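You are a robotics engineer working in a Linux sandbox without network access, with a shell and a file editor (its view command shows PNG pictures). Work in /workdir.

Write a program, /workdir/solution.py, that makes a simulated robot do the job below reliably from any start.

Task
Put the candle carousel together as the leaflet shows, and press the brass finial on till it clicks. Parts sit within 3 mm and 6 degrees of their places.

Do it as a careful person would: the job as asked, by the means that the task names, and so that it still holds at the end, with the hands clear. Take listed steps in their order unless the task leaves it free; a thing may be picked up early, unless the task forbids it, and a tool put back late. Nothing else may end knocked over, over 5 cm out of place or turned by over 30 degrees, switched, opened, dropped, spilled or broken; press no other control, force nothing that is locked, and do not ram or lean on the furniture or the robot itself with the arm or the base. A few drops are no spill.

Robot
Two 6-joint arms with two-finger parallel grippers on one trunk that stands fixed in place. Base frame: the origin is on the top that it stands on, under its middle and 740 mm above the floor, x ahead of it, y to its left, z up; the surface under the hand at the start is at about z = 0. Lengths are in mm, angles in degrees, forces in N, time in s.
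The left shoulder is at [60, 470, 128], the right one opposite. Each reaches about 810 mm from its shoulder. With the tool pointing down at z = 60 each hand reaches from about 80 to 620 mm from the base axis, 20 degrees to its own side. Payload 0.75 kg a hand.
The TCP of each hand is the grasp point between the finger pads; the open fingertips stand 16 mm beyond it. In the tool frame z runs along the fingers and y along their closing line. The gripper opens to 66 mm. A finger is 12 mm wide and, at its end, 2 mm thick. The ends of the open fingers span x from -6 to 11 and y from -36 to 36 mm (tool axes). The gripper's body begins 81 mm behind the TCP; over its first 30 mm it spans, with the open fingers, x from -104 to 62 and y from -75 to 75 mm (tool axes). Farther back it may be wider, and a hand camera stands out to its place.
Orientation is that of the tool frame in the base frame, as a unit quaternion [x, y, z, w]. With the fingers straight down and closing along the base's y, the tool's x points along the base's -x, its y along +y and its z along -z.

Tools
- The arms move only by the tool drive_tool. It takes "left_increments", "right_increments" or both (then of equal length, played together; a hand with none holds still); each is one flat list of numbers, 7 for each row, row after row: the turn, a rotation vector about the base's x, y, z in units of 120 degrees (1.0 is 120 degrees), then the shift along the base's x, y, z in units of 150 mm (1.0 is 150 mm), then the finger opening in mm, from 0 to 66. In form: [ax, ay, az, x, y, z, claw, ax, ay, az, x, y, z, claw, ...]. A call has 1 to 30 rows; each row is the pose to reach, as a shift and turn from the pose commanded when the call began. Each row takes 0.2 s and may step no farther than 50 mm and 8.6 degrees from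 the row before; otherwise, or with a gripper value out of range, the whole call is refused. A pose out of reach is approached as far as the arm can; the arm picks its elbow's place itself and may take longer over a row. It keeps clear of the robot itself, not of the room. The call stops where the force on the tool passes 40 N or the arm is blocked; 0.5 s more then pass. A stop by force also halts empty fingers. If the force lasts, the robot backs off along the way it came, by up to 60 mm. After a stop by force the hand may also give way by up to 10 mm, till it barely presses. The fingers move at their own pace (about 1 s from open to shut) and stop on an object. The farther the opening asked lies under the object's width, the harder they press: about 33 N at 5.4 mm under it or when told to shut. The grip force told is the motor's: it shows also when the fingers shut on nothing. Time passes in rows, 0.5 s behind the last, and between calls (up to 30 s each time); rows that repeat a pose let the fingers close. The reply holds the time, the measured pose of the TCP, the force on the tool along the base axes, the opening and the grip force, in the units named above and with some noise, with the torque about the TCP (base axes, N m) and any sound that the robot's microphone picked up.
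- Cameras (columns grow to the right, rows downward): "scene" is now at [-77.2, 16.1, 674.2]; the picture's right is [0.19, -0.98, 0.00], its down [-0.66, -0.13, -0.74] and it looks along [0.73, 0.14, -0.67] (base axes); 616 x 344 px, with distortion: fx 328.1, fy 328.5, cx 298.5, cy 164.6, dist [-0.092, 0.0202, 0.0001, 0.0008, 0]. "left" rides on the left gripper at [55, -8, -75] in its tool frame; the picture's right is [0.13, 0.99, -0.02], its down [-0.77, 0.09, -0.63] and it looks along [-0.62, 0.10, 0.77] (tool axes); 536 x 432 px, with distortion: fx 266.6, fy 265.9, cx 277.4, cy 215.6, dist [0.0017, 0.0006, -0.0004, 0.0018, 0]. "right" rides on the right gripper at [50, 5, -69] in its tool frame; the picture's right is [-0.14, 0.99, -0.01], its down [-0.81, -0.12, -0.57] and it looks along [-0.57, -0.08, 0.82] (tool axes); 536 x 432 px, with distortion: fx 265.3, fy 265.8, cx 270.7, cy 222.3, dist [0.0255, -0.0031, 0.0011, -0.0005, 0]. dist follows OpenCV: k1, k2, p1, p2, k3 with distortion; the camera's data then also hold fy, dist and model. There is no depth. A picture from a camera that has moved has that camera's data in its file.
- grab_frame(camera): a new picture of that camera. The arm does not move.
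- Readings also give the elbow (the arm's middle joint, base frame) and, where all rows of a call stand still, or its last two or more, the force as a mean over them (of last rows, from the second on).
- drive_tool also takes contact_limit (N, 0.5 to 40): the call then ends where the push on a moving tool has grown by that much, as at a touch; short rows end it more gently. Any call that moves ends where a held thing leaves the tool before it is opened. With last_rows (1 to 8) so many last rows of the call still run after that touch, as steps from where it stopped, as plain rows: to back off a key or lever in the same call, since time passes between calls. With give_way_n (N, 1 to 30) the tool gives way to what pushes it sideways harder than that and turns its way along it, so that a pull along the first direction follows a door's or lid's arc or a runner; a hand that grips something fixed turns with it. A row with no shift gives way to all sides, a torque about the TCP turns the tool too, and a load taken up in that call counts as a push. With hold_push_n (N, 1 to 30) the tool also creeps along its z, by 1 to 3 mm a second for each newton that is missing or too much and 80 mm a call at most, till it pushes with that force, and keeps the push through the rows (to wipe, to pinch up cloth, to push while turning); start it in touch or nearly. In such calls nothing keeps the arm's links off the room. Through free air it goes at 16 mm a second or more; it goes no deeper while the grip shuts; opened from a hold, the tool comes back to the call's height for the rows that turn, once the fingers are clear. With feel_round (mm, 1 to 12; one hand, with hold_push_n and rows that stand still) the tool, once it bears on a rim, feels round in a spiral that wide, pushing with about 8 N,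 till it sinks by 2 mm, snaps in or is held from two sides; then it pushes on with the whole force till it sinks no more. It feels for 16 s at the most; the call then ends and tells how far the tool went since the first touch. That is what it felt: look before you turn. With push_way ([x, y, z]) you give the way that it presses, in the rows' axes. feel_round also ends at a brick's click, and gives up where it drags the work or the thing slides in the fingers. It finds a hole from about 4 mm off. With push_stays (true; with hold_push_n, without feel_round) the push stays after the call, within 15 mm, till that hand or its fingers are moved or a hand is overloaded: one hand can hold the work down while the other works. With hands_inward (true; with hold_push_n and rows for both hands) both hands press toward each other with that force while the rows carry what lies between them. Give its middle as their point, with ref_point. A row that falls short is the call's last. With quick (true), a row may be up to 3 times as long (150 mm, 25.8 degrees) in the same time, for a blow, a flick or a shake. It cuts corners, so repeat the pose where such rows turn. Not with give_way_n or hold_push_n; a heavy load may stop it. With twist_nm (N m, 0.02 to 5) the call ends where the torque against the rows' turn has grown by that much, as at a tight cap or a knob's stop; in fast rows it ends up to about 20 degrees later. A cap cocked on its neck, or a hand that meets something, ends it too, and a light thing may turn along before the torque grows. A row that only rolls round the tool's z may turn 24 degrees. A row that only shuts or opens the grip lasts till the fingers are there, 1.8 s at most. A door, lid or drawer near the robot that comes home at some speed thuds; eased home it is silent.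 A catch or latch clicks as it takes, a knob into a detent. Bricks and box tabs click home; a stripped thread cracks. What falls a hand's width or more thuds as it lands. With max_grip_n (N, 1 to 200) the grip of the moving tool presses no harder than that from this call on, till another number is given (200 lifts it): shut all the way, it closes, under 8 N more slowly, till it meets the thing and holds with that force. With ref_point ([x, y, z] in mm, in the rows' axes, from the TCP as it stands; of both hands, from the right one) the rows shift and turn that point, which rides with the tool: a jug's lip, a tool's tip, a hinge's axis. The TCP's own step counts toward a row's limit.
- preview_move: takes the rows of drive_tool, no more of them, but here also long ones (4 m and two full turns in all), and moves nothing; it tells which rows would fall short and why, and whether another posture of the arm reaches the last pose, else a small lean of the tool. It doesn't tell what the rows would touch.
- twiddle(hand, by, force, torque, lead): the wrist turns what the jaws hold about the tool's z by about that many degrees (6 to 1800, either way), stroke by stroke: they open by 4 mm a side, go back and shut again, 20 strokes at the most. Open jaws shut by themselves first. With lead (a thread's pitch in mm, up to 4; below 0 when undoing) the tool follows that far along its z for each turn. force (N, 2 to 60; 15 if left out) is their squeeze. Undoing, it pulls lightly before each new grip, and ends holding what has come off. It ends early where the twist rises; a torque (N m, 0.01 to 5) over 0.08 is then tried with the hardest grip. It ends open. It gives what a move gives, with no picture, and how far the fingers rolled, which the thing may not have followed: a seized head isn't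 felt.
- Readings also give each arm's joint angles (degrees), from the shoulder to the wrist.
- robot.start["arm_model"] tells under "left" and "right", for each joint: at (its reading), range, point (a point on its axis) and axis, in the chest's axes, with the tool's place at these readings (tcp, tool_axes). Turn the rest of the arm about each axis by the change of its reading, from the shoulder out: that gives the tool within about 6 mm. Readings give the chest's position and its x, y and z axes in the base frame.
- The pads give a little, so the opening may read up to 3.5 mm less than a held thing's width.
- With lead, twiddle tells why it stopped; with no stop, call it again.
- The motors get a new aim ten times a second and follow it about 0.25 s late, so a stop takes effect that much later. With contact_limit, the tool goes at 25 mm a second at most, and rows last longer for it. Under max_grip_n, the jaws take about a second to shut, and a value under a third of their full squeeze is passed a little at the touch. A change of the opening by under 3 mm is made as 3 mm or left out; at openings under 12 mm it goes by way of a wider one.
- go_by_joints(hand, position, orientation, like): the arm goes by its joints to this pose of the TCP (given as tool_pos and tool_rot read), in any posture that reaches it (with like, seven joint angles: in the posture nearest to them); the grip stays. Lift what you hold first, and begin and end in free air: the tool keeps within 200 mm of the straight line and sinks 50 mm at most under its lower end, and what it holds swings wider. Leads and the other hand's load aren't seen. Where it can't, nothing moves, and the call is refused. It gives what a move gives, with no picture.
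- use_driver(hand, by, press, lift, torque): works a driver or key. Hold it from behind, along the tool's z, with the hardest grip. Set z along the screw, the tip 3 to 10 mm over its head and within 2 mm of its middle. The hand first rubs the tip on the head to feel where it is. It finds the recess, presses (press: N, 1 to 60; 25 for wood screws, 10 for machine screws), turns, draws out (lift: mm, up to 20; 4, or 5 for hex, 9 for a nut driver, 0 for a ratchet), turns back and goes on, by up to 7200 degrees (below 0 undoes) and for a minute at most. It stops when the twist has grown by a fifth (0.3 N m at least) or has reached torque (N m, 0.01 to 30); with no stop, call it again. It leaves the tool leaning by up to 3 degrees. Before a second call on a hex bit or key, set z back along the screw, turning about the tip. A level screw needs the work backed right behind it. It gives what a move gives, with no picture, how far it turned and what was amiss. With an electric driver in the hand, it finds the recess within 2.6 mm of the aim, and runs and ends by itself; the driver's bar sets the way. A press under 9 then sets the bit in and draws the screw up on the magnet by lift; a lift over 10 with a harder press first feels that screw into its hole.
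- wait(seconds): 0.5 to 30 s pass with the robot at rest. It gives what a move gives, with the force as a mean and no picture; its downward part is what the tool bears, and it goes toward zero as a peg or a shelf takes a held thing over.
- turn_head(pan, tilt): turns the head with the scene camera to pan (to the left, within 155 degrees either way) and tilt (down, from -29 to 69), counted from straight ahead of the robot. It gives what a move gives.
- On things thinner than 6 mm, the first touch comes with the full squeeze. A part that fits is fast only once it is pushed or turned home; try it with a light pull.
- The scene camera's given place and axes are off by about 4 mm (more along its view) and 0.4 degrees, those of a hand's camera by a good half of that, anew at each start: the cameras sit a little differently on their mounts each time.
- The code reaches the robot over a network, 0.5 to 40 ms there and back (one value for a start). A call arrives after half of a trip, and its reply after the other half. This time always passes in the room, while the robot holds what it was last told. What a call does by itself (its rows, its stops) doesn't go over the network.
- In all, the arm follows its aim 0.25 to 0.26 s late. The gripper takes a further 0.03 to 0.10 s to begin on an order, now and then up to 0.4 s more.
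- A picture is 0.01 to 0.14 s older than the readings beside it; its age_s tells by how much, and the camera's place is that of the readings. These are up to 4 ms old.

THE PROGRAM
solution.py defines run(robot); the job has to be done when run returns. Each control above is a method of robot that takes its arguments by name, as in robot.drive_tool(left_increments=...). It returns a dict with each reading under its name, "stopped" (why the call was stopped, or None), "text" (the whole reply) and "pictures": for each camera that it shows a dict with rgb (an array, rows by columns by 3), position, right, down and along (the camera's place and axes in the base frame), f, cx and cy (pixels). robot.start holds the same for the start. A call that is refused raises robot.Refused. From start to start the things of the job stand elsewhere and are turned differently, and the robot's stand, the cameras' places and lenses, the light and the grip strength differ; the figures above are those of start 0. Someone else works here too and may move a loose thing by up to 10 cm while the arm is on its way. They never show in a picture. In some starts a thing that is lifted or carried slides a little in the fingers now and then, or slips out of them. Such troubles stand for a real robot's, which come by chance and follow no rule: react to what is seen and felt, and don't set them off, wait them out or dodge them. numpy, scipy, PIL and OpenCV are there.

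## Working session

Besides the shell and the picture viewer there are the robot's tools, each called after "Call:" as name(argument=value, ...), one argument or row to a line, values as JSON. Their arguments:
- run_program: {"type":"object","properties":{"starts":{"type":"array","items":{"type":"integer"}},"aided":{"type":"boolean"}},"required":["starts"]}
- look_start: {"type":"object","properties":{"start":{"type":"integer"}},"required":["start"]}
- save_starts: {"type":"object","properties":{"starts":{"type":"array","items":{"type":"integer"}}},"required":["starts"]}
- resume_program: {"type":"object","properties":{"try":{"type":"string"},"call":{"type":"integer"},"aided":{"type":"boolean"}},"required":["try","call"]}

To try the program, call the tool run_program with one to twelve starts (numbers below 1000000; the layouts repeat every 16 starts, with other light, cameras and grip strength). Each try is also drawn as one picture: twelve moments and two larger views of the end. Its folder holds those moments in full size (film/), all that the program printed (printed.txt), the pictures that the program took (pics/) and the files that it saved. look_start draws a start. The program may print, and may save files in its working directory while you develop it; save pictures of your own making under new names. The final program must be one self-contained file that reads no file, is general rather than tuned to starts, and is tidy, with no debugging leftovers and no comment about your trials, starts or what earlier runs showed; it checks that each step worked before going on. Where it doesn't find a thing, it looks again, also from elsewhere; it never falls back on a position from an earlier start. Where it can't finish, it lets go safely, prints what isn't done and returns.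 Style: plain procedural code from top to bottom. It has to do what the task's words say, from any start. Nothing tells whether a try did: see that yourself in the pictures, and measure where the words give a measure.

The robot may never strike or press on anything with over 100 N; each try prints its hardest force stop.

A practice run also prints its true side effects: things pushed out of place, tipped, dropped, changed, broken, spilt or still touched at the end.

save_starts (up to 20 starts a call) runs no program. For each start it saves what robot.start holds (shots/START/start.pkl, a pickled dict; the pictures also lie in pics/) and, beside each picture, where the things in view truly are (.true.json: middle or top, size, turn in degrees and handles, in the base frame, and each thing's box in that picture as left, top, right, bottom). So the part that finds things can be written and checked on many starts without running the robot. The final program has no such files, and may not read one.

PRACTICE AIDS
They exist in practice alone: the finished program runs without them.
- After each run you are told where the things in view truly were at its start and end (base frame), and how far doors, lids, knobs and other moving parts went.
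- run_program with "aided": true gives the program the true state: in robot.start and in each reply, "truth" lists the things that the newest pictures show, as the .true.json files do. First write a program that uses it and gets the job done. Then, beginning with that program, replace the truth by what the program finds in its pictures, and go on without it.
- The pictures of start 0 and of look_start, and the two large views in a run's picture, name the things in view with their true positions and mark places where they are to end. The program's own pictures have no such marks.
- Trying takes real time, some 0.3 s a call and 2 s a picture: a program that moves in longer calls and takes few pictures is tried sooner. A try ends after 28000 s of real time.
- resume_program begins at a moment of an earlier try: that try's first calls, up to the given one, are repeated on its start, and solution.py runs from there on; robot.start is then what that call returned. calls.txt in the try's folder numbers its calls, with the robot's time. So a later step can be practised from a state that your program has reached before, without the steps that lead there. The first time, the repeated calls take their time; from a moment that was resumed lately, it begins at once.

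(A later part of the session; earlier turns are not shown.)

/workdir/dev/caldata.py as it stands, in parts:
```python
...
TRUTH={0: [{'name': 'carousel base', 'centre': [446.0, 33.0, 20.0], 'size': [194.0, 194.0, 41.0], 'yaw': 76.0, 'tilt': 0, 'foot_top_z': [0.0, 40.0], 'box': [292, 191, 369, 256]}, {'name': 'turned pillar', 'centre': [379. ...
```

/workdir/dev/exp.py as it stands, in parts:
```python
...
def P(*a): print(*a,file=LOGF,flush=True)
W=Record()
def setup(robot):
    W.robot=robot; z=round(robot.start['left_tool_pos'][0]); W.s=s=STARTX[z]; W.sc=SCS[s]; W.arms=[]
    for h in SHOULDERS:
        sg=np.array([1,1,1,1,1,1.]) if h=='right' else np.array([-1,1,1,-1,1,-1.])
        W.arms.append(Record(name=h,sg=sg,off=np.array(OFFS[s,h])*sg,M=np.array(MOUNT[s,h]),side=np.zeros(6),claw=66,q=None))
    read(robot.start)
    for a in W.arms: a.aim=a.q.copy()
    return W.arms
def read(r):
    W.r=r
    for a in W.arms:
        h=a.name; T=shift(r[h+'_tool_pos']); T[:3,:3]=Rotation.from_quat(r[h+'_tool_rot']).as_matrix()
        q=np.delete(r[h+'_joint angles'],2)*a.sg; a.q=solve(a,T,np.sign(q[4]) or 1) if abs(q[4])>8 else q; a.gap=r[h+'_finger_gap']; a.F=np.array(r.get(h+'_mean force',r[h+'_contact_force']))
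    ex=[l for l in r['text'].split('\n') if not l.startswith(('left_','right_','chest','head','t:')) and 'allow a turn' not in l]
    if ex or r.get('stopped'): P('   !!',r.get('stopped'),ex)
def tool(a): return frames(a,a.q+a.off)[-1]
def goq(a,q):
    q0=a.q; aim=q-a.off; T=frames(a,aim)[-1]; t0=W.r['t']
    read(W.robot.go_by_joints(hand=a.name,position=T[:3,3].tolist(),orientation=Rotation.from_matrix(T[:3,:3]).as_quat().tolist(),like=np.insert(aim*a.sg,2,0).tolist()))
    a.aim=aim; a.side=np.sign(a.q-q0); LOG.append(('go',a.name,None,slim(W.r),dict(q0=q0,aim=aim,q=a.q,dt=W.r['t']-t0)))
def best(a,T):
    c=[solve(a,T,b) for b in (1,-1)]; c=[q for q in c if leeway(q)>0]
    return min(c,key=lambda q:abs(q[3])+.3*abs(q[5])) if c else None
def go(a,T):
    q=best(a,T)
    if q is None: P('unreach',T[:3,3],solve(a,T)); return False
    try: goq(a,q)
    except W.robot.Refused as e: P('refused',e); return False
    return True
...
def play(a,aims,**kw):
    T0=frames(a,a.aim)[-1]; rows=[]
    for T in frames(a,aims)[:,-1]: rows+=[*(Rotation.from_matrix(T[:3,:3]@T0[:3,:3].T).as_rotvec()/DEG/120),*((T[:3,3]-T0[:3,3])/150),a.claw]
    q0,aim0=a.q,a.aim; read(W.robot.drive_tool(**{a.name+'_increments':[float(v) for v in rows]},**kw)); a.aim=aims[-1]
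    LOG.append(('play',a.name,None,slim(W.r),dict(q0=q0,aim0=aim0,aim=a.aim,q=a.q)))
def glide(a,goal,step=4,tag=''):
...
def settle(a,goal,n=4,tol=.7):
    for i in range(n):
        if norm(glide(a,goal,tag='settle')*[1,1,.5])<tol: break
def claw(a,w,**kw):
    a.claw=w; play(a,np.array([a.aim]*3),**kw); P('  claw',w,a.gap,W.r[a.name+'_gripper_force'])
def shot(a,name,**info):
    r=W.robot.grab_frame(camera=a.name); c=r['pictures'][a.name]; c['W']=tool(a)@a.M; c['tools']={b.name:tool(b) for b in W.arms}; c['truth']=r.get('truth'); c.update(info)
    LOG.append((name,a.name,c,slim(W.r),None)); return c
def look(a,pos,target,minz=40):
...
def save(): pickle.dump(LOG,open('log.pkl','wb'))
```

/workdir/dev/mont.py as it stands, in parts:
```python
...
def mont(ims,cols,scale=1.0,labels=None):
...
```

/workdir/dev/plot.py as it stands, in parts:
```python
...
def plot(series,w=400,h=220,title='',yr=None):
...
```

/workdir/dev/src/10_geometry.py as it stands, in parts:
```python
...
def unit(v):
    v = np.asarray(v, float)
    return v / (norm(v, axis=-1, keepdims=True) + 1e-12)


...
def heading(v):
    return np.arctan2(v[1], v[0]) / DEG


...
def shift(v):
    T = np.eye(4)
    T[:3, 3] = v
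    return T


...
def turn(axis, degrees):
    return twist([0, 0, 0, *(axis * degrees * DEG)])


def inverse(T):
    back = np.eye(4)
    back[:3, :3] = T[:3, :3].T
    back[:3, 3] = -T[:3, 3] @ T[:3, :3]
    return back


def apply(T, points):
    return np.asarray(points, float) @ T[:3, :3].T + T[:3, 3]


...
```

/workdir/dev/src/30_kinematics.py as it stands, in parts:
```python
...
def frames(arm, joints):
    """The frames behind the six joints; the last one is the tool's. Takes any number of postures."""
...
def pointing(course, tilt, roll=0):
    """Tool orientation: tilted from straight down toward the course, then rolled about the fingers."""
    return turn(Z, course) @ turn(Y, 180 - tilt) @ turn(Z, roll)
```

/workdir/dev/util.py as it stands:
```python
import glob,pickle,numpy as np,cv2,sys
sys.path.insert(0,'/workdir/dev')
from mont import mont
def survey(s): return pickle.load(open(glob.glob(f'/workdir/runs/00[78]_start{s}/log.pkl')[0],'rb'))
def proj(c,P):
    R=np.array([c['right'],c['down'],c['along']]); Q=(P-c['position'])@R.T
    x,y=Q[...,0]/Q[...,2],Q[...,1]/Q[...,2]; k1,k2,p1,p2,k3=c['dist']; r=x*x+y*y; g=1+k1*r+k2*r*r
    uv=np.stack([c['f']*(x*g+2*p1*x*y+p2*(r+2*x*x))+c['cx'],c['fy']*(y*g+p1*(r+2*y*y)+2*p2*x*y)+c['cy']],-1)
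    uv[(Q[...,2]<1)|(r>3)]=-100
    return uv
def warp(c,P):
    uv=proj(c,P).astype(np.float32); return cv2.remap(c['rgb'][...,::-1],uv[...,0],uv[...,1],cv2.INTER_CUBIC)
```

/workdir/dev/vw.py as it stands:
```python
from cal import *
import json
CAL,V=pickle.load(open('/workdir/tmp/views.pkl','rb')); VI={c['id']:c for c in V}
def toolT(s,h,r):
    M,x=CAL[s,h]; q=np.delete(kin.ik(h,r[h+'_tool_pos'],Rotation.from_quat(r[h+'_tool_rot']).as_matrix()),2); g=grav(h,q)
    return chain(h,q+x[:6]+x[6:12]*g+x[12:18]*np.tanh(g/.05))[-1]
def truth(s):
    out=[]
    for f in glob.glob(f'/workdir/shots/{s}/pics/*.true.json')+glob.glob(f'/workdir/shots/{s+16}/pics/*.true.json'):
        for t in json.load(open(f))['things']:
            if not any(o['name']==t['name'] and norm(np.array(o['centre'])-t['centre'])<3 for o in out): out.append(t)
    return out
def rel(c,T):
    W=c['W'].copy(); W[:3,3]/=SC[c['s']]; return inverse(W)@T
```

View /workdir/tmp/a.png

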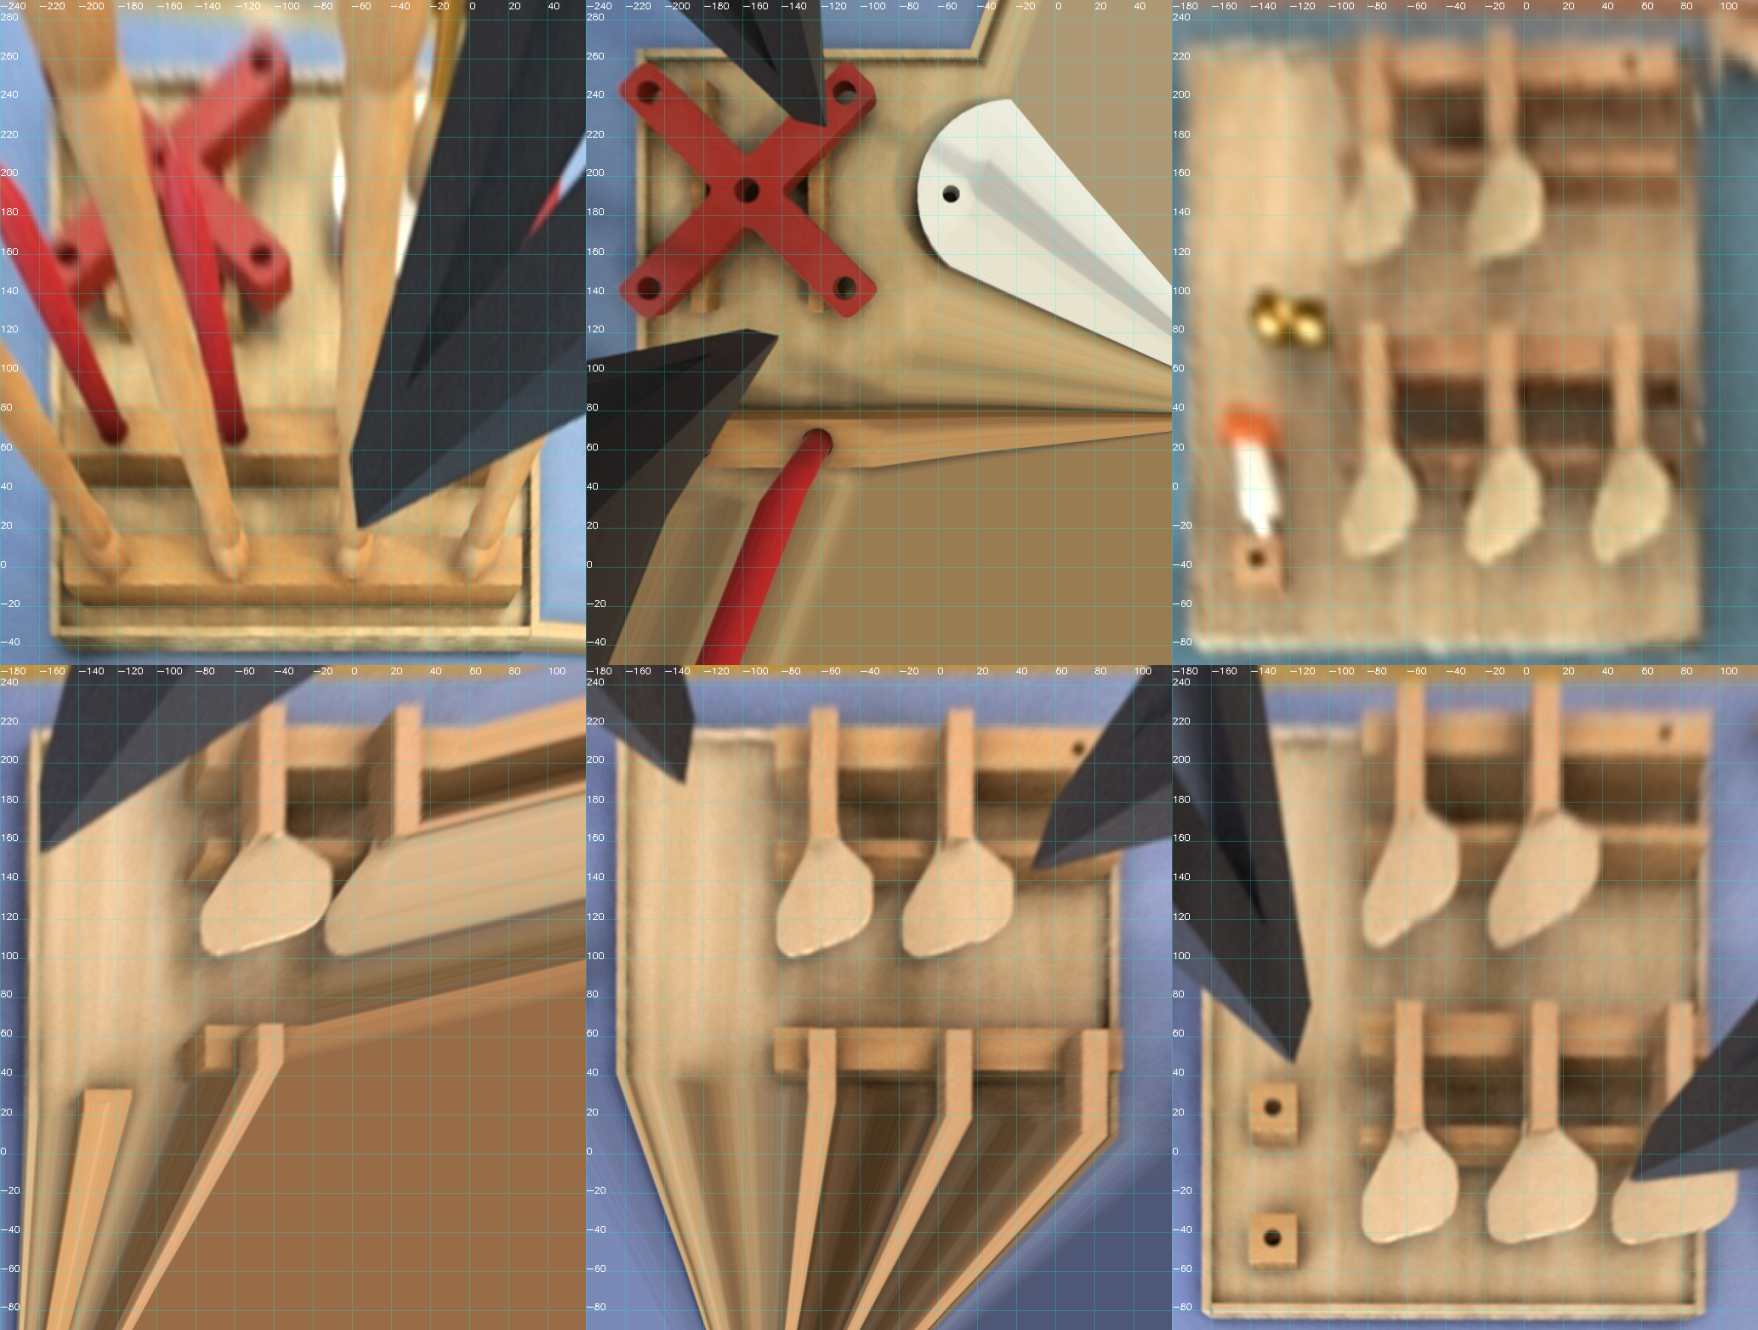

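```bash
cd /workdir && cat > tmp/e1.py <<'E'

def run(robot):
    L,R=setup(robot); s=W.sc; TR=TRUTH[W.s]
    def find(n,i=0): return [t for t in TR if t['name']==n][i]
    def at(t,z): return np.array([*t['centre'][:2],t['foot_top_z'][0]+z*s])
    def home(a): go(a,shift([400,SHOULDERS[a.name][1]*.7,280])@pointing(0,25))
    home(L); home(R)
    b=find('carousel base'); B=shift(at(b,24))@turn(Z,b['yaw']-90)
    def cycle(a,name,p,Rg,mid,dest=None,course=0,gap=50):
        o=L if a is R else R; sg=1 if a is R else -1
        G=shift(p)@Rg@shift([-3,0,-5]); P(name)
        a.claw=gap; go(a,shift(Z*110)@G); claw(a,gap); glide(a,shift(Z*45)@G,10); settle(a,shift(Z*40)@G,2); shot(a,name+' pre')
        glide(a,shift(Z*4)@G); settle(a,G); claw(a,0,max_grip_n=25); Hd=inverse(tool(a))@shift(p)
        glide(a,shift(Z*25)@G); glide(a,shift(Z*130)@G,12); shot(a,name+' own',held=(a.name,Hd))
        C=np.array([560,-60*sg,270]); Hm=Hd@shift(mid)
        look(o,C+150*unit([-.2,.95*sg,.3]),C)
        for rot in (turn(Z,0),turn(X,50*sg),turn(X,90*sg),turn(X,-45*sg),turn(Z,45*sg)@turn(Y,-30)):
            T=rot@turn(Z,-heading(Rg[:3,2]) if abs(Rg[2,2])<.99 else 0)@Rg; T[:3,3]=C-T[:3,:3]@Hm[:3,3]
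            if go(a,T): shot(o,name+' show',held=(a.name,Hd))
        D=G if dest is None else shift(dest)@turn(Z,course)@inverse(Hd)
        if dest is None: home(o)
        else: look(o,dest+170*unit([-.45,.8*sg,.45]),dest-Z*40,60)
        go(a,shift(Z*120)@D); glide(a,shift(Z*32)@D,10); settle(a,shift(Z*26)@D)
        if dest is not None: shot(o,name+' above',held=(a.name,Hd)); shot(a,name+' above',held=(a.name,Hd))
        for z in (20,14,8,3,0,-3,-3): glide(a,shift(Z*z)@D,tag='down%d'%z)
        if dest is not None: shot(o,name+' in',held=(a.name,Hd))
        claw(a,a.gap+16 if a.gap<45 else 66); glide(a,shift(Z*10)@D@shift(-Z*60),10); glide(a,shift(Z*70)@tool(a),15); claw(a,66)
        if dest is not None: shot(o,name+' done')
        home(a); save()
    sp=find('spindle turntable')
    cycle(R,'spindle',at(sp,112),pointing(10,45),-Z*60,apply(B,Z*(112+2.3)*s),35)
    cycle(R,'pillar',at(find('turned pillar',0),110),pointing(10,35),-Z*45,apply(B,np.array([-47.1,-47.1,98])*s),40)
    cycle(R,'candle',at(find('little candle',0),55),pointing(50,30),-Z*20,apply(B,np.array([0,-86.2,57])*s),10)
    c=find('top cross'); cycle(R,'cross',at(c,5)+apply(turn(Z,49),X*-32),pointing(49,15,180),apply(turn(Z,49),X*32))
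    cycle(L,'toad',at(find('toadstool'),40),pointing(0,30),-Z*12)
    cycle(L,'tree',at(find('little fir tree'),28),pointing(-30,35),Z*5)
    cycle(L,'hub',at(find('vane hub'),14),pointing(0,30),-Z*6,apply(B,Z*(125+2.3+14)*s),-48,66)
    v=find('carousel vane',1); cycle(L,'vane',at(v,29)+apply(turn(Z,-3),[22,-2,0]),pointing(-3,20),-X*20)
    cycle(L,'finial',np.array([547,457.3,12]),pointing(-128.6,15,180),np.array([-5,-6,-2]))
E
cat dev/src/[123]0*.py dev/caldata.py dev/exp.py tmp/e1.py > solution.py
```

```text
(no output)
```

Call:
run_program(
  starts=[0],
  aided=true,
)

```text
start 0: the program crashed; ended at 196 s after 133 calls; force stops 3, the hardest at 40 N; side effects: none; picture: runs/013_start0/film.png
truly, at the start (base frame, mm): carousel base middle [446.0, 33.0, 20.0], turned 76.0 degrees; turned pillar middle [379.0, -348.0, 68.0], turned 94.0 degrees; little candle middle [439.0, -344.0, 40.0], turned 94.0 degrees; turned pillar middle [375.0, -293.0, 68.0], turned 94.0 degrees; little candle middle [435.0, -288.0, 40.0], turned 94.0 degrees; turned pillar middle [371.0, -237.0, 68.0], turned 94.0 degrees; little candle middle [431.0, -233.0, 40.0], turned 94.0 degrees; turned pillar middle [367.0, -182.0, 68.0], turned 94.0 degrees; little candle middle [427.0, -177.0, 40.0], turned -101.0 degrees; spindle turntable middle [553.0, -315.0, 77.0], turned 94.0 degrees; top cross middle [544.0, -195.0, 20.0], turned 94.0 degrees; little fir tree middle [462.0, 463.0, 32.0], turned 28.0 degrees; toadstool middle [418.0, 491.0, 24.0], turned 0.0 degrees; vane hub middle [637.0, 465.0, 7.0], turned -41.0 degrees; carousel vane middle [444.0, 209.0, 26.0], turned 177.0 degrees; carousel vane middle [447.0, 266.0, 26.0], turned 177.0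 degrees
truly, at the end (base frame, mm): carousel base middle [446.0, 33.0, 20.0], turned 76.0 degrees; turned pillar middle [344.0, 45.0, 29.0], turned -83.0 degrees; little candle middle [426.0, -111.0, 6.0], turned -39.0 degrees; turned pillar middle [375.0, -293.0, 68.0], turned 94.0 degrees; little candle middle [435.0, -288.0, 40.0], turned 94.0 degrees; turned pillar middle [371.0, -237.0, 68.0], turned 94.0 degrees; little candle middle [431.0, -233.0, 40.0], turned 94.0 degrees; turned pillar middle [367.0, -182.0, 68.0], turned 94.0 degrees; little candle middle [427.0, -177.0, 40.0], turned -101.0 degrees; spindle turntable middle [327.0, -31.0, 81.0], turned 150.0 degrees; top cross middle [544.0, -195.0, 20.0], turned 94.0 degrees; vane hub middle [637.0, 465.0, 7.0], turned -41.0 degrees; carousel vane middle [444.0, 209.0, 26.0], turned 177.0 degrees; carousel vane middle [447.0, 266.0, 26.0], turned 177.0 degrees; carousel vane middle [450.0, 324.0, 26.0], turned 177.0 degrees; carousel vane middle [632.0, 100.0, 6.0], turned -136.0 degrees
  r = _umath_linalg.det(a, signature=signature)
Traceback (most recent call last):
  File "solution.py", line 335, in run
    c=find('top cross'); cycle(R,'cross',at(c,5)+apply(turn(Z,49),X*-32),pointing(49,15,180),apply(turn(Z,49),X*32))
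                         ~~~~~^^^^^^^^^^^^^^^^^^^^^^^^^^^^^^^^^^^^^^^^^^^^^^^^^^^^^^^^^^^^^^^^^^^^^^^^^^^^^^^^^^^^^^
  File "solution.py", line 313, in cycle
    a.claw=gap; go(a,shift(Z*110)@G); claw(a,gap); glide(a,shift(Z*45)@G,10); settle(a,shift(Z*40)@G,2); shot(a,name+' pre')
                                                                              ~~~~~~^^^^^^^^^^^^^^^^^^^
  File "solution.py", line 286, in settle
    if norm(glide(a,goal,tag='settle')*[1,1,.5])<tol: break
            ~~~~~^^^^^^^^^^^^^^^^^^^^^
  File "solution.py", line 282, in glide
    e=untwist(inverse(goal)@tool(a)); P(' ',tag,a.name,'err',tool(a)[:3,3]-goal[:3,3],e[3:]/DEG,'F',a.F,'gap',a.gap)
  File "solution.py", line 48, in untwist
    return np.r_[T[:3, 3], Rotation.from_matrix(T[:3, :3]).as_rotvec()]
                           ~~~~~~~~~~~~~~~~~~~~^^^^^^^^^^^
  File "scipy/spatial/transform/_rotation.pyx", line 1159, in scipy.spatial.transform._rotation.Rotation.from_matrix
numpy.linalg.LinAlgError: SVD did not converge
```

```bash
cd /workdir; d=$(ls -d runs/* | tail -1); head -72 $d/log.txt | cut -c1-170; grep -E '!!|unreach|refused|claw 0|no view' $d/log.txt | cut -c1-200
```

```text
spindle
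  claw 50 50.0 0.1
   right err [2.41 1.23 5.19] [-0.37 -0.81  0.18] F [0.4 0.3 2.7] gap 50.0
  settle right err [0.33 1.41 1.02] [ 0.23 -0.34 -0.05] F [-0.6 -0.3  1.5] gap 50.0
  settle right err [-1.3  -0.47 -1.91] [-0.27  0.33  0.16] F [0.  1.5 1.3] gap 50.0
   right err [1.55 0.83 1.79] [ 0.1  -0.11 -0.  ] F [0.3 1.3 2.7] gap 50.0
  settle right err [ 0.17 -2.68  0.1 ] [ 0.3  -0.21  0.16] F [0.7 0.1 2.8] gap 50.0
  settle right err [-1.46  1.94 -1.82] [-0.27  0.59 -0.09] F [-5.9 -2.2 -1.1] gap 50.0
  settle right err [0.66 0.43 3.99] [-0.08 -0.54  0.06] F [ 6.6  2.6 -0.7] gap 50.0
  settle right err [-0.75 -1.16 -3.12] [-0.15  0.35 -0.15] F [0.9 0.5 1.7] gap 50.0
  claw 0 8.2 24.7
   right err [-1.47  1.53  2.1 ] [-0.13 -0.25 -0.28] F [ 1.  -1.  -4.7] gap 8.2
   right err [ 1.47 -0.01  1.54] [ 0.03 -0.1   0.09] F [-0.3  1.2 -4.6] gap 8.2
unreach [556.71 -62.72 331.31] [48.89   nan   nan   nan   nan   nan]
refused it found no way there; nothing moved
unreach [556.71 -18.58 315.28] [57.19   nan   nan   nan   nan   nan]
refused it found no way there; nothing moved
   right err [10.45 -8.07 -3.84] [1.01 0.44 0.95] F [ -4.5 -15.6  -0.6] gap 8.2
  settle right err [-0.45 -0.15  1.25] [-0.1  -0.05  0.3 ] F [ 3.8 -3.   0.1] gap 8.2
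  settle right err [-0.05  0.35  1.45] [-0.12 -0.17  0.15] F [ -0.7 -11.8   1.1] gap 8.2
  settle right err [-1.16  0.35 -0.05] [-0.29  0.06 -0.02] F [ 0.4 -6.5  4.2] gap 8.2
  settle right err [-0.25  0.05  0.05] [-0.05  0.05 -0.11] F [ -5.  -15.1   1.4] gap 8.2
  down20 right err [0.15 1.46 5.65] [-0.13 -0.74  0.18] F [ 0.5 -6.   7.8] gap 8.2
  down14 right err [-1.45  2.47  1.35] [ 0.04 -0.53 -0.52] F [-0.7 -0.6  8.5] gap 8.2
  down8 right err [-1.37  3.28  7.03] [-0.53 -0.6  -0.68] F [-4.8 -5.8 10.2] gap 8.2
  down3 right err [-0.15  3.89 11.94] [-0.01 -1.57 -0.12] F [ 1.3  2.2 18.3] gap 8.2
  down0 right err [-0.57  2.6  11.83] [-0.47 -1.39 -0.05] F [ 0.8  2.8 20.8] gap 8.5
  down-3 right err [-0.98  0.18 -2.87] [-0.25  0.21  0.62] F [ 1.4  5.6 22.7] gap 8.2
  down-3 right err [-1.76 -2.23 -3.25] [0.31 0.97 0.13] F [-0.4  2.   9.7] gap 8.2
  claw 24.2 24.1 0.0
   right err [ -0.86  -1.34 -30.83] [ 0.35  3.4  -0.43] F [ 5.4  7.7 -0.4] gap 24.1
   right err [-0.65 -1.31 -9.37] [ 0.14  1.18 -0.38] F [-1.2 -1.5 -6.9] gap 24.1
  claw 66 66.0 0.1
pillar
  claw 50 49.6 0.0
   right err [ 0.19  1.04 -5.63] [ 0.25  0.82 -0.51] F [ 0.7 -0.4  2.4] gap 49.6
  settle right err [-0.01  0.35  5.67] [-0.16 -0.72  0.31] F [4.1 3.4 0.2] gap 49.6
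  settle right err [-0.31 -0.55 -6.64] [ 0.12  0.9  -0.12] F [-1.2  0.   1.8] gap 49.6
   right err [0.03 2.22 0.72] [-0.15  0.26 -0.43] F [-0.5  1.1  3.6] gap 49.6
  settle right err [ 0.32 -2.47  0.31] [-0.08 -0.21  0.39] F [-0.5  0.6  2.7] gap 49.6
  settle right err [-0.36  0.32 -0.17] [ 0.29  0.18 -0.21] F [-3.8 -1.9 -1.5] gap 49.6
  claw 0 14.3 22.8
   right err [-0.81 -0.41  3.84] [-0.49 -0.76  0.4 ] F [ 0.3  1.4 -4.4] gap 14.3
   right err [-2.06  0.08  0.42] [ 0.03 -0.33  0.21] F [-0.2 -0.4 -3.6] gap 14.3
unreach [559.82 -59.49 320.95] [46.82   nan   nan   nan   nan   nan]
refused it found no way there; nothing moved
unreach [559.82 -23.61 305.67] [55.58   nan   nan   nan   nan   nan]
refused it found no way there; nothing moved
   right err [ 32.68 -22.4   17.42] [ 2.18 -2.01  4.08] F [  5.7 -22.2   9.1] gap 14.3
   !! stopped in row 14 (right hand): the arm was blocked (hand on the other arm); the commanded pose is now the measured one ['stops so far: 1', 'stopped in row 14 (righ
  settle right err [ 30.07 -20.69  18.41] [ 1.71 -2.12  4.98] F [-2.6 -2.9 -0.5] gap 14.3
   !! None ['stops so far: 1']
  settle right err [ 24.79 -21.99  14.53] [ 2.15 -1.75  3.97] F [  9.3 -11.8   6.3] gap 14.3
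   !! None ['stops so far: 1']
  settle right err [ 22.78 -21.58  11.52] [ 1.73 -1.59  3.34] F [ 14.4 -14.7   9.7] gap 14.3
   !! stopped in row 8 (right hand): the arm was blocked (hand on the other arm); the commanded pose is now the measured one ['stops so far: 2', 'stopped in row 8 (right 
  settle right err [ 22.18 -22.59  10.12] [ 1.69 -1.16  3.03] F [-2.1 -1.7 -0.2] gap 14.3
   !! None ['stops so far: 2']
  down20 right err [ 14.19 -21.17   6.54] [ 1.88 -1.15  1.93] F [ 7.7 -7.8  2. ] gap 14.3
   !! None ['stops so far: 2']
  down14 right err [  7.39 -20.87   5.25] [ 1.65 -0.18  1.88] F [ 12.  -15.3   5.4] gap 14.3
   !! None ['stops so far: 2']
  down8 right err [-36.85  15.69   1.2 ] [-2.8  -1.09 -4.21] F [-0.1 -5.1  6.6] gap 14.6
   !! None ['stops so far: 2']
  down3 right err [-17.24  25.14   4.29] [-1.47 -0.66 -0.7 ] F [-13.7  -3.7   9.9] gap 14.6
   !! None ['stops so far: 2']
  down0 right err [17.03 -0.58  5.47] [0.05 0.05 0.59] F [-4.4  1.7  4.8] gap 14.6
   !! None ['stops so far: 2']
  down-3 right err [ 8.96 -7.34  9.71] [ 0.95 -1.45  1.03] F [ 4.6  6.2 10.8] gap 14.6
   !! None ['stops so far: 2']
  down-3 right err [ 1.86 -3.53  6.51] [ 0.76 -1.59 -1.44] F [ 3.6  3.9 18.3] gap 14.6
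   !! None ['stops so far: 2']
  claw 0 8.2 24.7
unreach [556.71 -62.72 331.31] [48.89   nan   nan   nan   nan   nan]
refused it found no way there; nothing moved
unreach [556.71 -18.58 315.28] [57.19   nan   nan   nan   nan   nan]
refused it found no way there; nothing moved
  claw 0 14.3 22.8
unreach [559.82 -59.49 320.95] [46.82   nan   nan   nan   nan   nan]
refused it found no way there; nothing moved
unreach [559.82 -23.61 305.67] [55.58   nan   nan   nan   nan   nan]
refused it found no way there; nothing moved
   !! stopped in row 14 (right hand): the arm was blocked (hand on the other arm); the commanded pose is now the measured one ['stops so far: 1', 'stopped in row 14 (right hand): the arm was blocked (
   !! None ['stops so far: 1']
   !! None ['stops so far: 1']
   !! stopped in row 8 (right hand): the arm was blocked (hand on the other arm); the commanded pose is now the measured one ['stops so far: 2', 'stopped in row 8 (right hand): the arm was blocked (ha
   !! None ['stops so far: 2']
   !! None ['stops so far: 2']
   !! None ['stops so far: 2']
   !! None ['stops so far: 2']
   !! None ['stops so far: 2']
   !! None ['stops so far: 2']
   !! None ['stops so far: 2']
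   !! None ['stops so far: 2']
   !! None ['stops so far: 2']
   !! None ['stops so far: 2']
   !! None ['stops so far: 2']
   !! None ['stops so far: 2']
   !! None ['stops so far: 2']
   !! None ['stops so far: 2']
   !! None ['stops so far: 2']
   !! None ['stops so far: 2']
   !! None ['stops so far: 2']
   !! None ['stops so far: 2']
   !! None ['stops so far: 2']
   !! None ['stops so far: 2']
  claw 0 11.6 23.2
   !! None ['stops so far: 2']
   !! None ['stops so far: 2']
   !! None ['stops so far: 2']
unreach [560.65 -59.73 296.03] [45.67   nan   nan   nan   nan   nan]
   !! None ['stops so far: 2']
refused it found no way there; nothing moved
unreach [560.65 -41.4  288.21] [53.97   nan   nan   nan   nan   nan]
   !! None ['stops so far: 2']
   !! None ['stops so far: 2']
refused it found no way there; nothing moved
   !! None ['stops so far: 2']
   !! None ['right hand out of reach, approached as far as the arm can: row 11 (row 11: the arm would meet the other arm; short by 6.0 mm and 1.0 degrees)', 'stops so far: 2']
   !! None ['right hand out of reach, approached as far as the arm can: row 2 (row 2: the arm would meet the other arm; short by 4.0 mm and 0.0 degrees)', 'stops so far: 2']
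   !! None ['right hand out of reach, approached as far as the arm can: row 2 (row 2: the arm would meet the other arm; short by 3.0 mm and 0.0 degrees)', 'stops so far: 2']
   !! None ['right hand out of reach, approached as far as the arm can: row 2 (row 2: the arm would meet the other arm; short by 4.0 mm and 0.0 degrees)', 'stops so far: 2']
   !! stopped in row 5 (right hand): the force on the tool passed its limit at 40 N (the readings are from after the stop) (hand on the other arm); the commanded pose is now the measured one ['stops s
   !! None ['stops so far: 3, the hardest at 40 N']
   !! None ['stops so far: 3, the hardest at 40 N']
   !! stopped in row 11 (right hand): the force on the tool passed its limit at 40 N (the readings are from after the stop) (hand on the other arm); the commanded pose is now the measured one ['stops 
   !! None ['stops so far: 4, the hardest at 40 N']
   !! None ['stops so far: 4, the hardest at 40 N']
   !! None ['stops so far: 4, the hardest at 40 N']
   !! None ['stops so far: 4, the hardest at 40 N']
   !! None ['stops so far: 4, the hardest at 40 N']
   !! stopped in row 4 (right hand): the force on the tool passed its limit at 40 N (the readings are from after the stop) (hand on the other arm); the commanded pose is now the measured one ['stops s
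   !! None ['stops so far: 5, the hardest at 40 N']
refused it found no way there; nothing moved
refused it found no way there; nothing moved
   !! None ['stops so far: 5, the hardest at 40 N']
   !! None ['right hand out of reach, approached as far as the arm can: row 14 (row 14: the arm is stretched; short by 3.0 mm and 2.0 degrees)', 'stops so far: 5, the hardest at 40 N']
   !! None ['right hand out of reach, approached as far as the arm can: row 2 (row 2: the arm is stretched; short by 3.0 mm and 2.0 degrees)', 'stops so far: 5, the hardest at 40 N']
```

View /workdir/runs/013_start0/film.png

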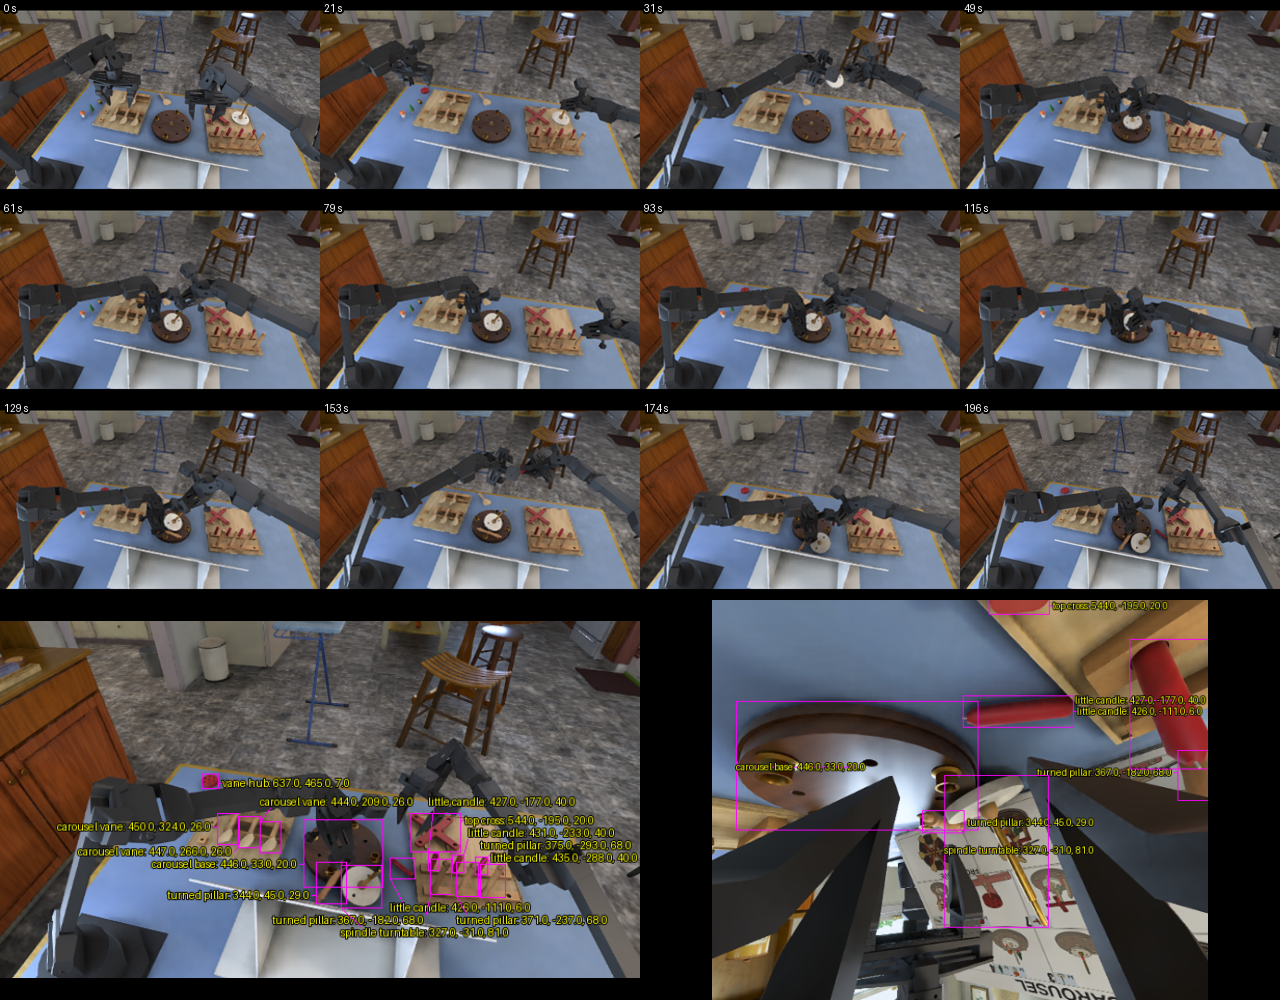

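```bash
cd /workdir && cat > tmp/v.py <<'E'
import sys; sys.path.insert(0,'/workdir/dev')
from ba import *
np.set_printoptions(precision=2,suppress=True,linewidth=200)
L=pickle.load(open('runs/013_start0/log.pkl','rb'))
E=[e for e in L if e[2]][:16]
cv2.imwrite('tmp/a.png',mont([np.ascontiguousarray(e[2]['rgb'][::-1,::-1,::-1]) for e in E],4,.75,[e[0]+' '+e[1] for e in E]))
for e in L[:60]:
    if e[0]=='go': d=e[4]; print(e[1],(d['aim']-d['q0']).round(),'lag',d['q']-d['aim'],round(d['dt'],1))
E
python tmp/v.py
```

```text
left [ 20. -12.  19.  14. -29.  18.] lag [-0.1   1.72 -0.15 -0.44  0.34  0.15] 1.3
right [-25. -39.  43. -12. -26. -20.] lag [ 0.26  1.75 -0.32  0.17  0.36  0.17] 1.6
right [ -9.  15.  -0.  -0. -38. -13.] lag [ 0.16  0.16  0.67 -0.03  0.59  0.28] 1.4
left [-17.  48. -57.  -3. -27. 104.] lag [ 0.2   0.2   1.19 -0.09  0.22 -0.17] 2.1
right [ 15.  12. -17.  15. -13.  39.] lag [-0.16  0.38  1.11 -0.2   0.36 -0.03] 1.2
right [   1.   -3.    7.   42.  -15. -102.] lag [-0.02  2.11  0.07 -0.7   0.33  0.72] 2.0
left [ -1. -18.  38.  -8.  19. -47.] lag [ 0.1   2.51  0.02  0.26 -0.56  0.38] 1.5
right [-26. -33.  24.  -3.  26.  16.] lag [ 0.27  1.68 -0.19  0.06 -0.2  -0.08] 1.3
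right [ -3. -13.  24.  -0. -23.  -9.] lag [-0.01  1.25 -0.11  0.14  0.33 -0.13] 1.2
left [  1.  15. -39.   8. -19.  47.] lag [-0.08  0.18  1.28 -0.47  0.32 -0.1 ] 1.5
right [  6.  45. -51.  33. -15.  18.] lag [-0.22  0.21  1.09 -0.18  0.59 -0.39] 1.7
```

View /workdir/tmp/a.png

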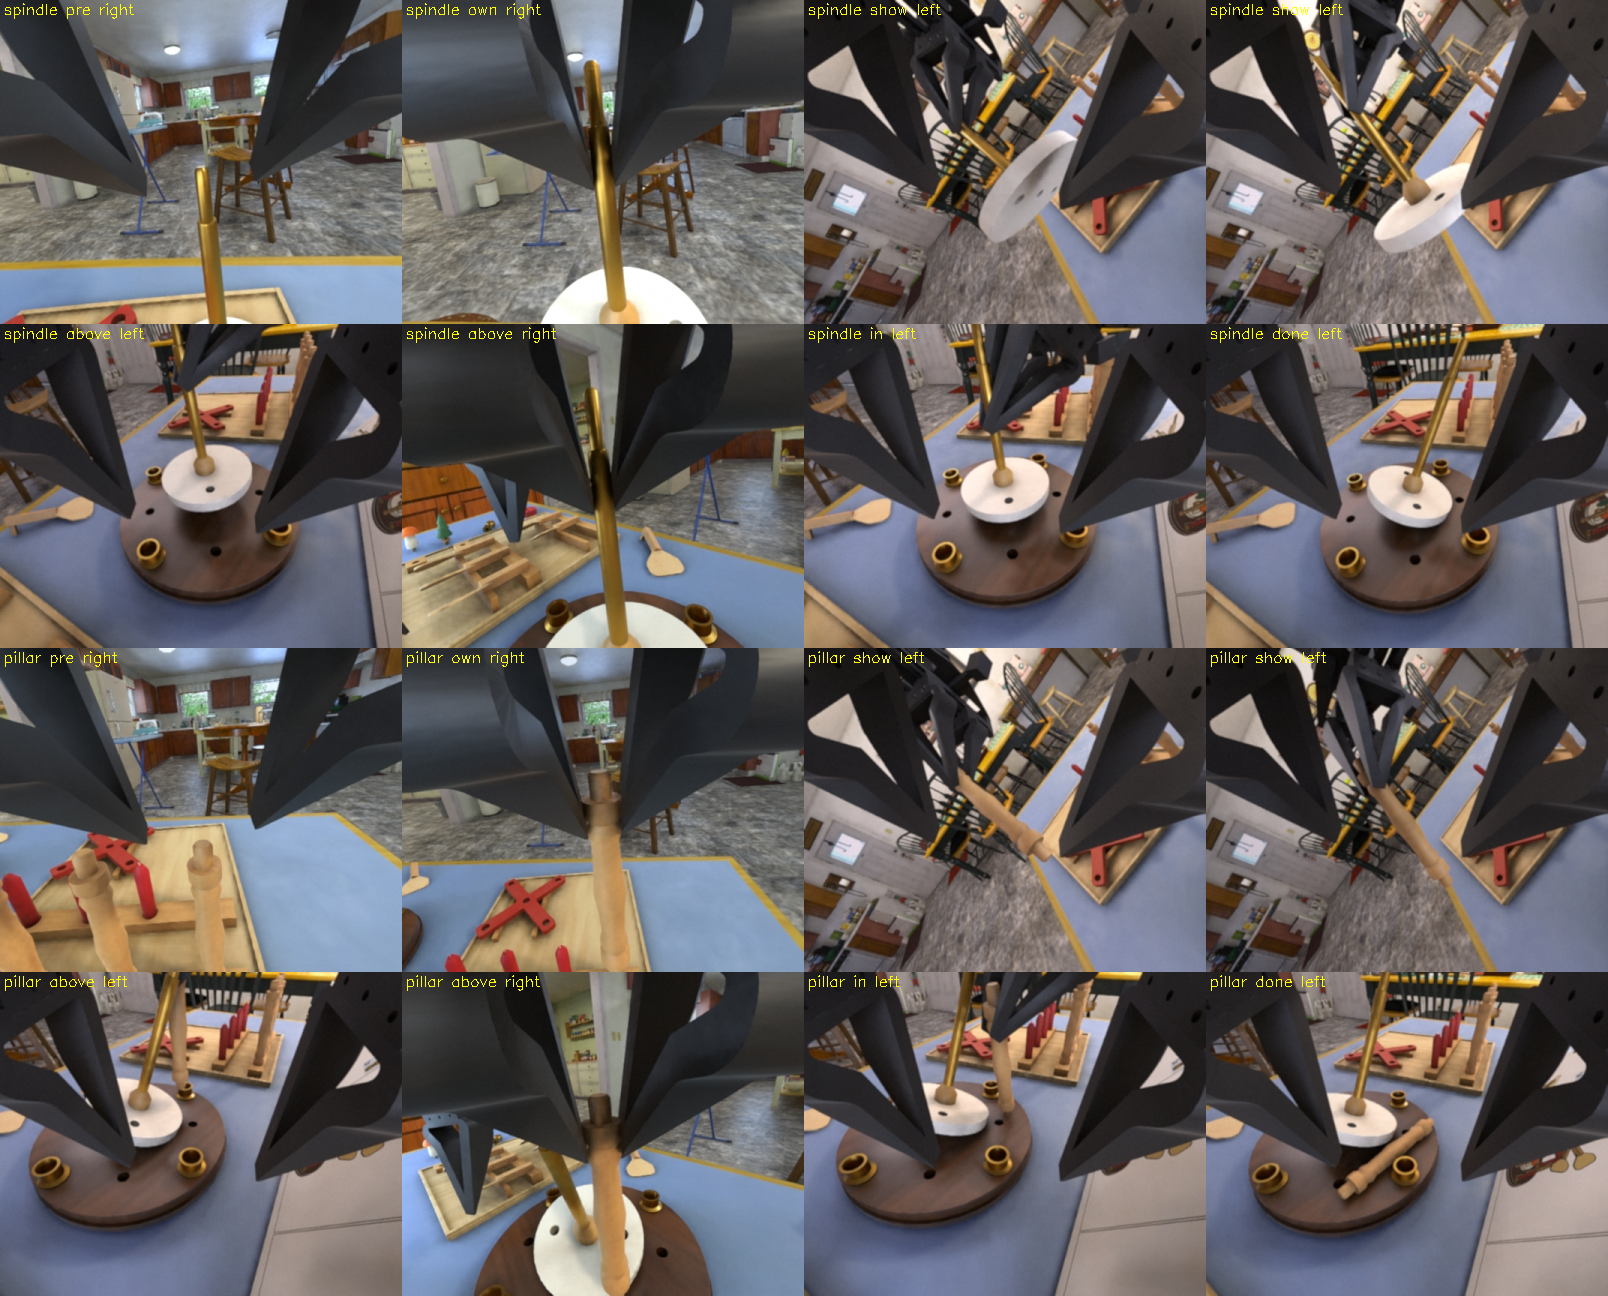

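```bash
cd /workdir
cat > tmp/e1.py <<'E'

def run(robot):
    L,R=setup(robot); a=L; OUT=[]
    go(R,shift([400,-330,280])@pointing(0,25))
    q0=best(a,shift([600,330,330])@pointing(-10,45))
    def series(name,d,rows,n,**kw):
        goq(a,q0-4); goq(a,q0); play(a,a.aim+np.linspace(0,1,6)[1:,None]*np.ones(6)); S=[]
        for i in range(n):
            play(a,a.aim+np.array(rows)[:,None]*d*np.ones(6),**kw); S.append((a.aim.copy(),a.q.copy(),W.r['t']))
        OUT.append((name,S))
    series('.01',.01,[1],30); series('.025',.025,[1],24); series('.3x1',.3,[1],16); series('.3x1+4',.3,[1]*5,16)
    series('.3x6',.3,np.linspace(0,1,7)[1:],16); series('.2x28',.2,np.linspace(0,1,29)[1:],12)
    series('.3cl',.3,[1],16,contact_limit=30); series('.3q',.3,[1],16,quick=True); series('.3gw',.3,[1],16,give_way_n=25)
    series('1x1',1,[1,1],8)
    pickle.dump(OUT,open('out.pkl','wb'))
E
sed -i "s/and 'allow a turn' not in l\]/and 'allow a turn' not in l and not l.startswith('stop')]/" dev/exp.py
cat dev/src/[123]0*.py dev/caldata.py dev/exp.py tmp/e1.py > solution.py
cat > tmp/v.py <<'E'
import sys; sys.path.insert(0,'/workdir/dev')
from ba import *; from plot import plot
exec(open('dev/src/30_kinematics.py').read()); a=Record(name='left')
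np.set_printoptions(precision=2,suppress=True,linewidth=200)
ims=[]
for name,S in pickle.load(open(sorted(glob.glob('runs/*/out.pkl'))[-1],'rb')):
    A=np.array([s[0] for s in S]); Q=np.array([s[1] for s in S]); e=frames(a,Q)[:,-1,:3,3]-frames(a,A)[:,-1,:3,3]; x=np.arange(len(S)); dt=lambda v:v-np.c_[x,x*0+1]@np.polyfit(x,v,1)
    print(name,'xyz',dt(e).std(0),'q',dt(Q-A).std(0),'dt',round((S[-1][2]-S[0][2])/x[-1],1))
    ims.append(plot([(x,e[:,i]-e[0,i]) for i in range(3)],320,220,name))
cv2.imwrite('tmp/a.png',mont(ims,5))
E
```

```text
(no output)
```

Call:
run_program(
  starts=[0],
  aided=true,
)

```text
start 0: the program ran to its end; ended at 253 s after 201 calls; force stops 0; side effects: none; picture: runs/014_start0/film.png
truly, at the start (base frame, mm): carousel base middle [446.0, 33.0, 20.0], turned 76.0 degrees; turned pillar middle [379.0, -348.0, 68.0], turned 94.0 degrees; little candle middle [439.0, -344.0, 40.0], turned 94.0 degrees; turned pillar middle [375.0, -293.0, 68.0], turned 94.0 degrees; little candle middle [435.0, -288.0, 40.0], turned 94.0 degrees; turned pillar middle [371.0, -237.0, 68.0], turned 94.0 degrees; little candle middle [431.0, -233.0, 40.0], turned 94.0 degrees; turned pillar middle [367.0, -182.0, 68.0], turned 94.0 degrees; little candle middle [427.0, -177.0, 40.0], turned -101.0 degrees; spindle turntable middle [553.0, -315.0, 77.0], turned 94.0 degrees; top cross middle [544.0, -195.0, 20.0], turned 94.0 degrees; little fir tree middle [462.0, 463.0, 32.0], turned 28.0 degrees; toadstool middle [418.0, 491.0, 24.0], turned 0.0 degrees; vane hub middle [637.0, 465.0, 7.0], turned -41.0 degrees; carousel vane middle [444.0, 209.0, 26.0], turned 177.0 degrees; carousel vane middle [447.0, 266.0, 26.0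], turned 177.0 degrees
truly, at the end (base frame, mm): carousel base middle [446.0, 33.0, 20.0], turned 76.0 degrees; turned pillar middle [379.0, -348.0, 68.0], turned 94.0 degrees; little candle middle [439.0, -344.0, 40.0], turned 94.0 degrees; turned pillar middle [375.0, -293.0, 68.0], turned 94.0 degrees; little candle middle [435.0, -288.0, 40.0], turned 94.0 degrees; turned pillar middle [371.0, -237.0, 68.0], turned 94.0 degrees; little candle middle [431.0, -233.0, 40.0], turned 94.0 degrees; turned pillar middle [367.0, -182.0, 68.0], turned 94.0 degrees; little candle middle [427.0, -177.0, 40.0], turned -101.0 degrees; spindle turntable middle [553.0, -315.0, 77.0], turned 94.0 degrees; top cross middle [544.0, -195.0, 20.0], turned 94.0 degrees; little fir tree middle [462.0, 463.0, 32.0], turned 28.0 degrees; toadstool middle [418.0, 491.0, 24.0], turned 0.0 degrees; vane hub middle [637.0, 465.0, 7.0], turned -41.0 degrees; carousel vane middle [444.0, 209.0, 26.0], turned 177.0 degrees; carousel vane middle [447.0, 266.0, 26.0], turned 177.0 degrees
```

```bash
cd /workdir && python tmp/v.py
```

```text
.01 xyz [0.16 0.27 0.81] q [0.03 0.06 0.15 0.1  0.14 0.09] dt 0.7
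.025 xyz [0.19 0.43 0.55] q [0.05 0.08 0.14 0.17 0.18 0.11] dt 0.7
.3x1 xyz [0.32 0.42 0.85] q [0.07 0.11 0.15 0.13 0.18 0.13] dt 0.7
.3x1+4 xyz [0.35 0.59 1.18] q [0.09 0.14 0.17 0.17 0.21 0.14] dt 1.5
.3x6 xyz [0.35 0.4  1.  ] q [0.06 0.1  0.12 0.13 0.16 0.14] dt 1.7
.2x28 xyz [0.21 0.54 1.03] q [0.04 0.06 0.13 0.16 0.11 0.11] dt 6.1
.3cl xyz [0.4  0.39 0.83] q [0.08 0.1  0.19 0.2  0.14 0.18] dt 0.8
.3q xyz [0.36 0.56 0.87] q [0.07 0.11 0.17 0.21 0.11 0.17] dt 0.7
.3gw xyz [0.37 0.32 0.79] q [0.07 0.09 0.14 0.11 0.16 0.11] dt 0.7
1x1 xyz [0.61 0.45 0.84] q [0.07 0.1  0.16 0.15 0.14 0.19] dt 0.9
```

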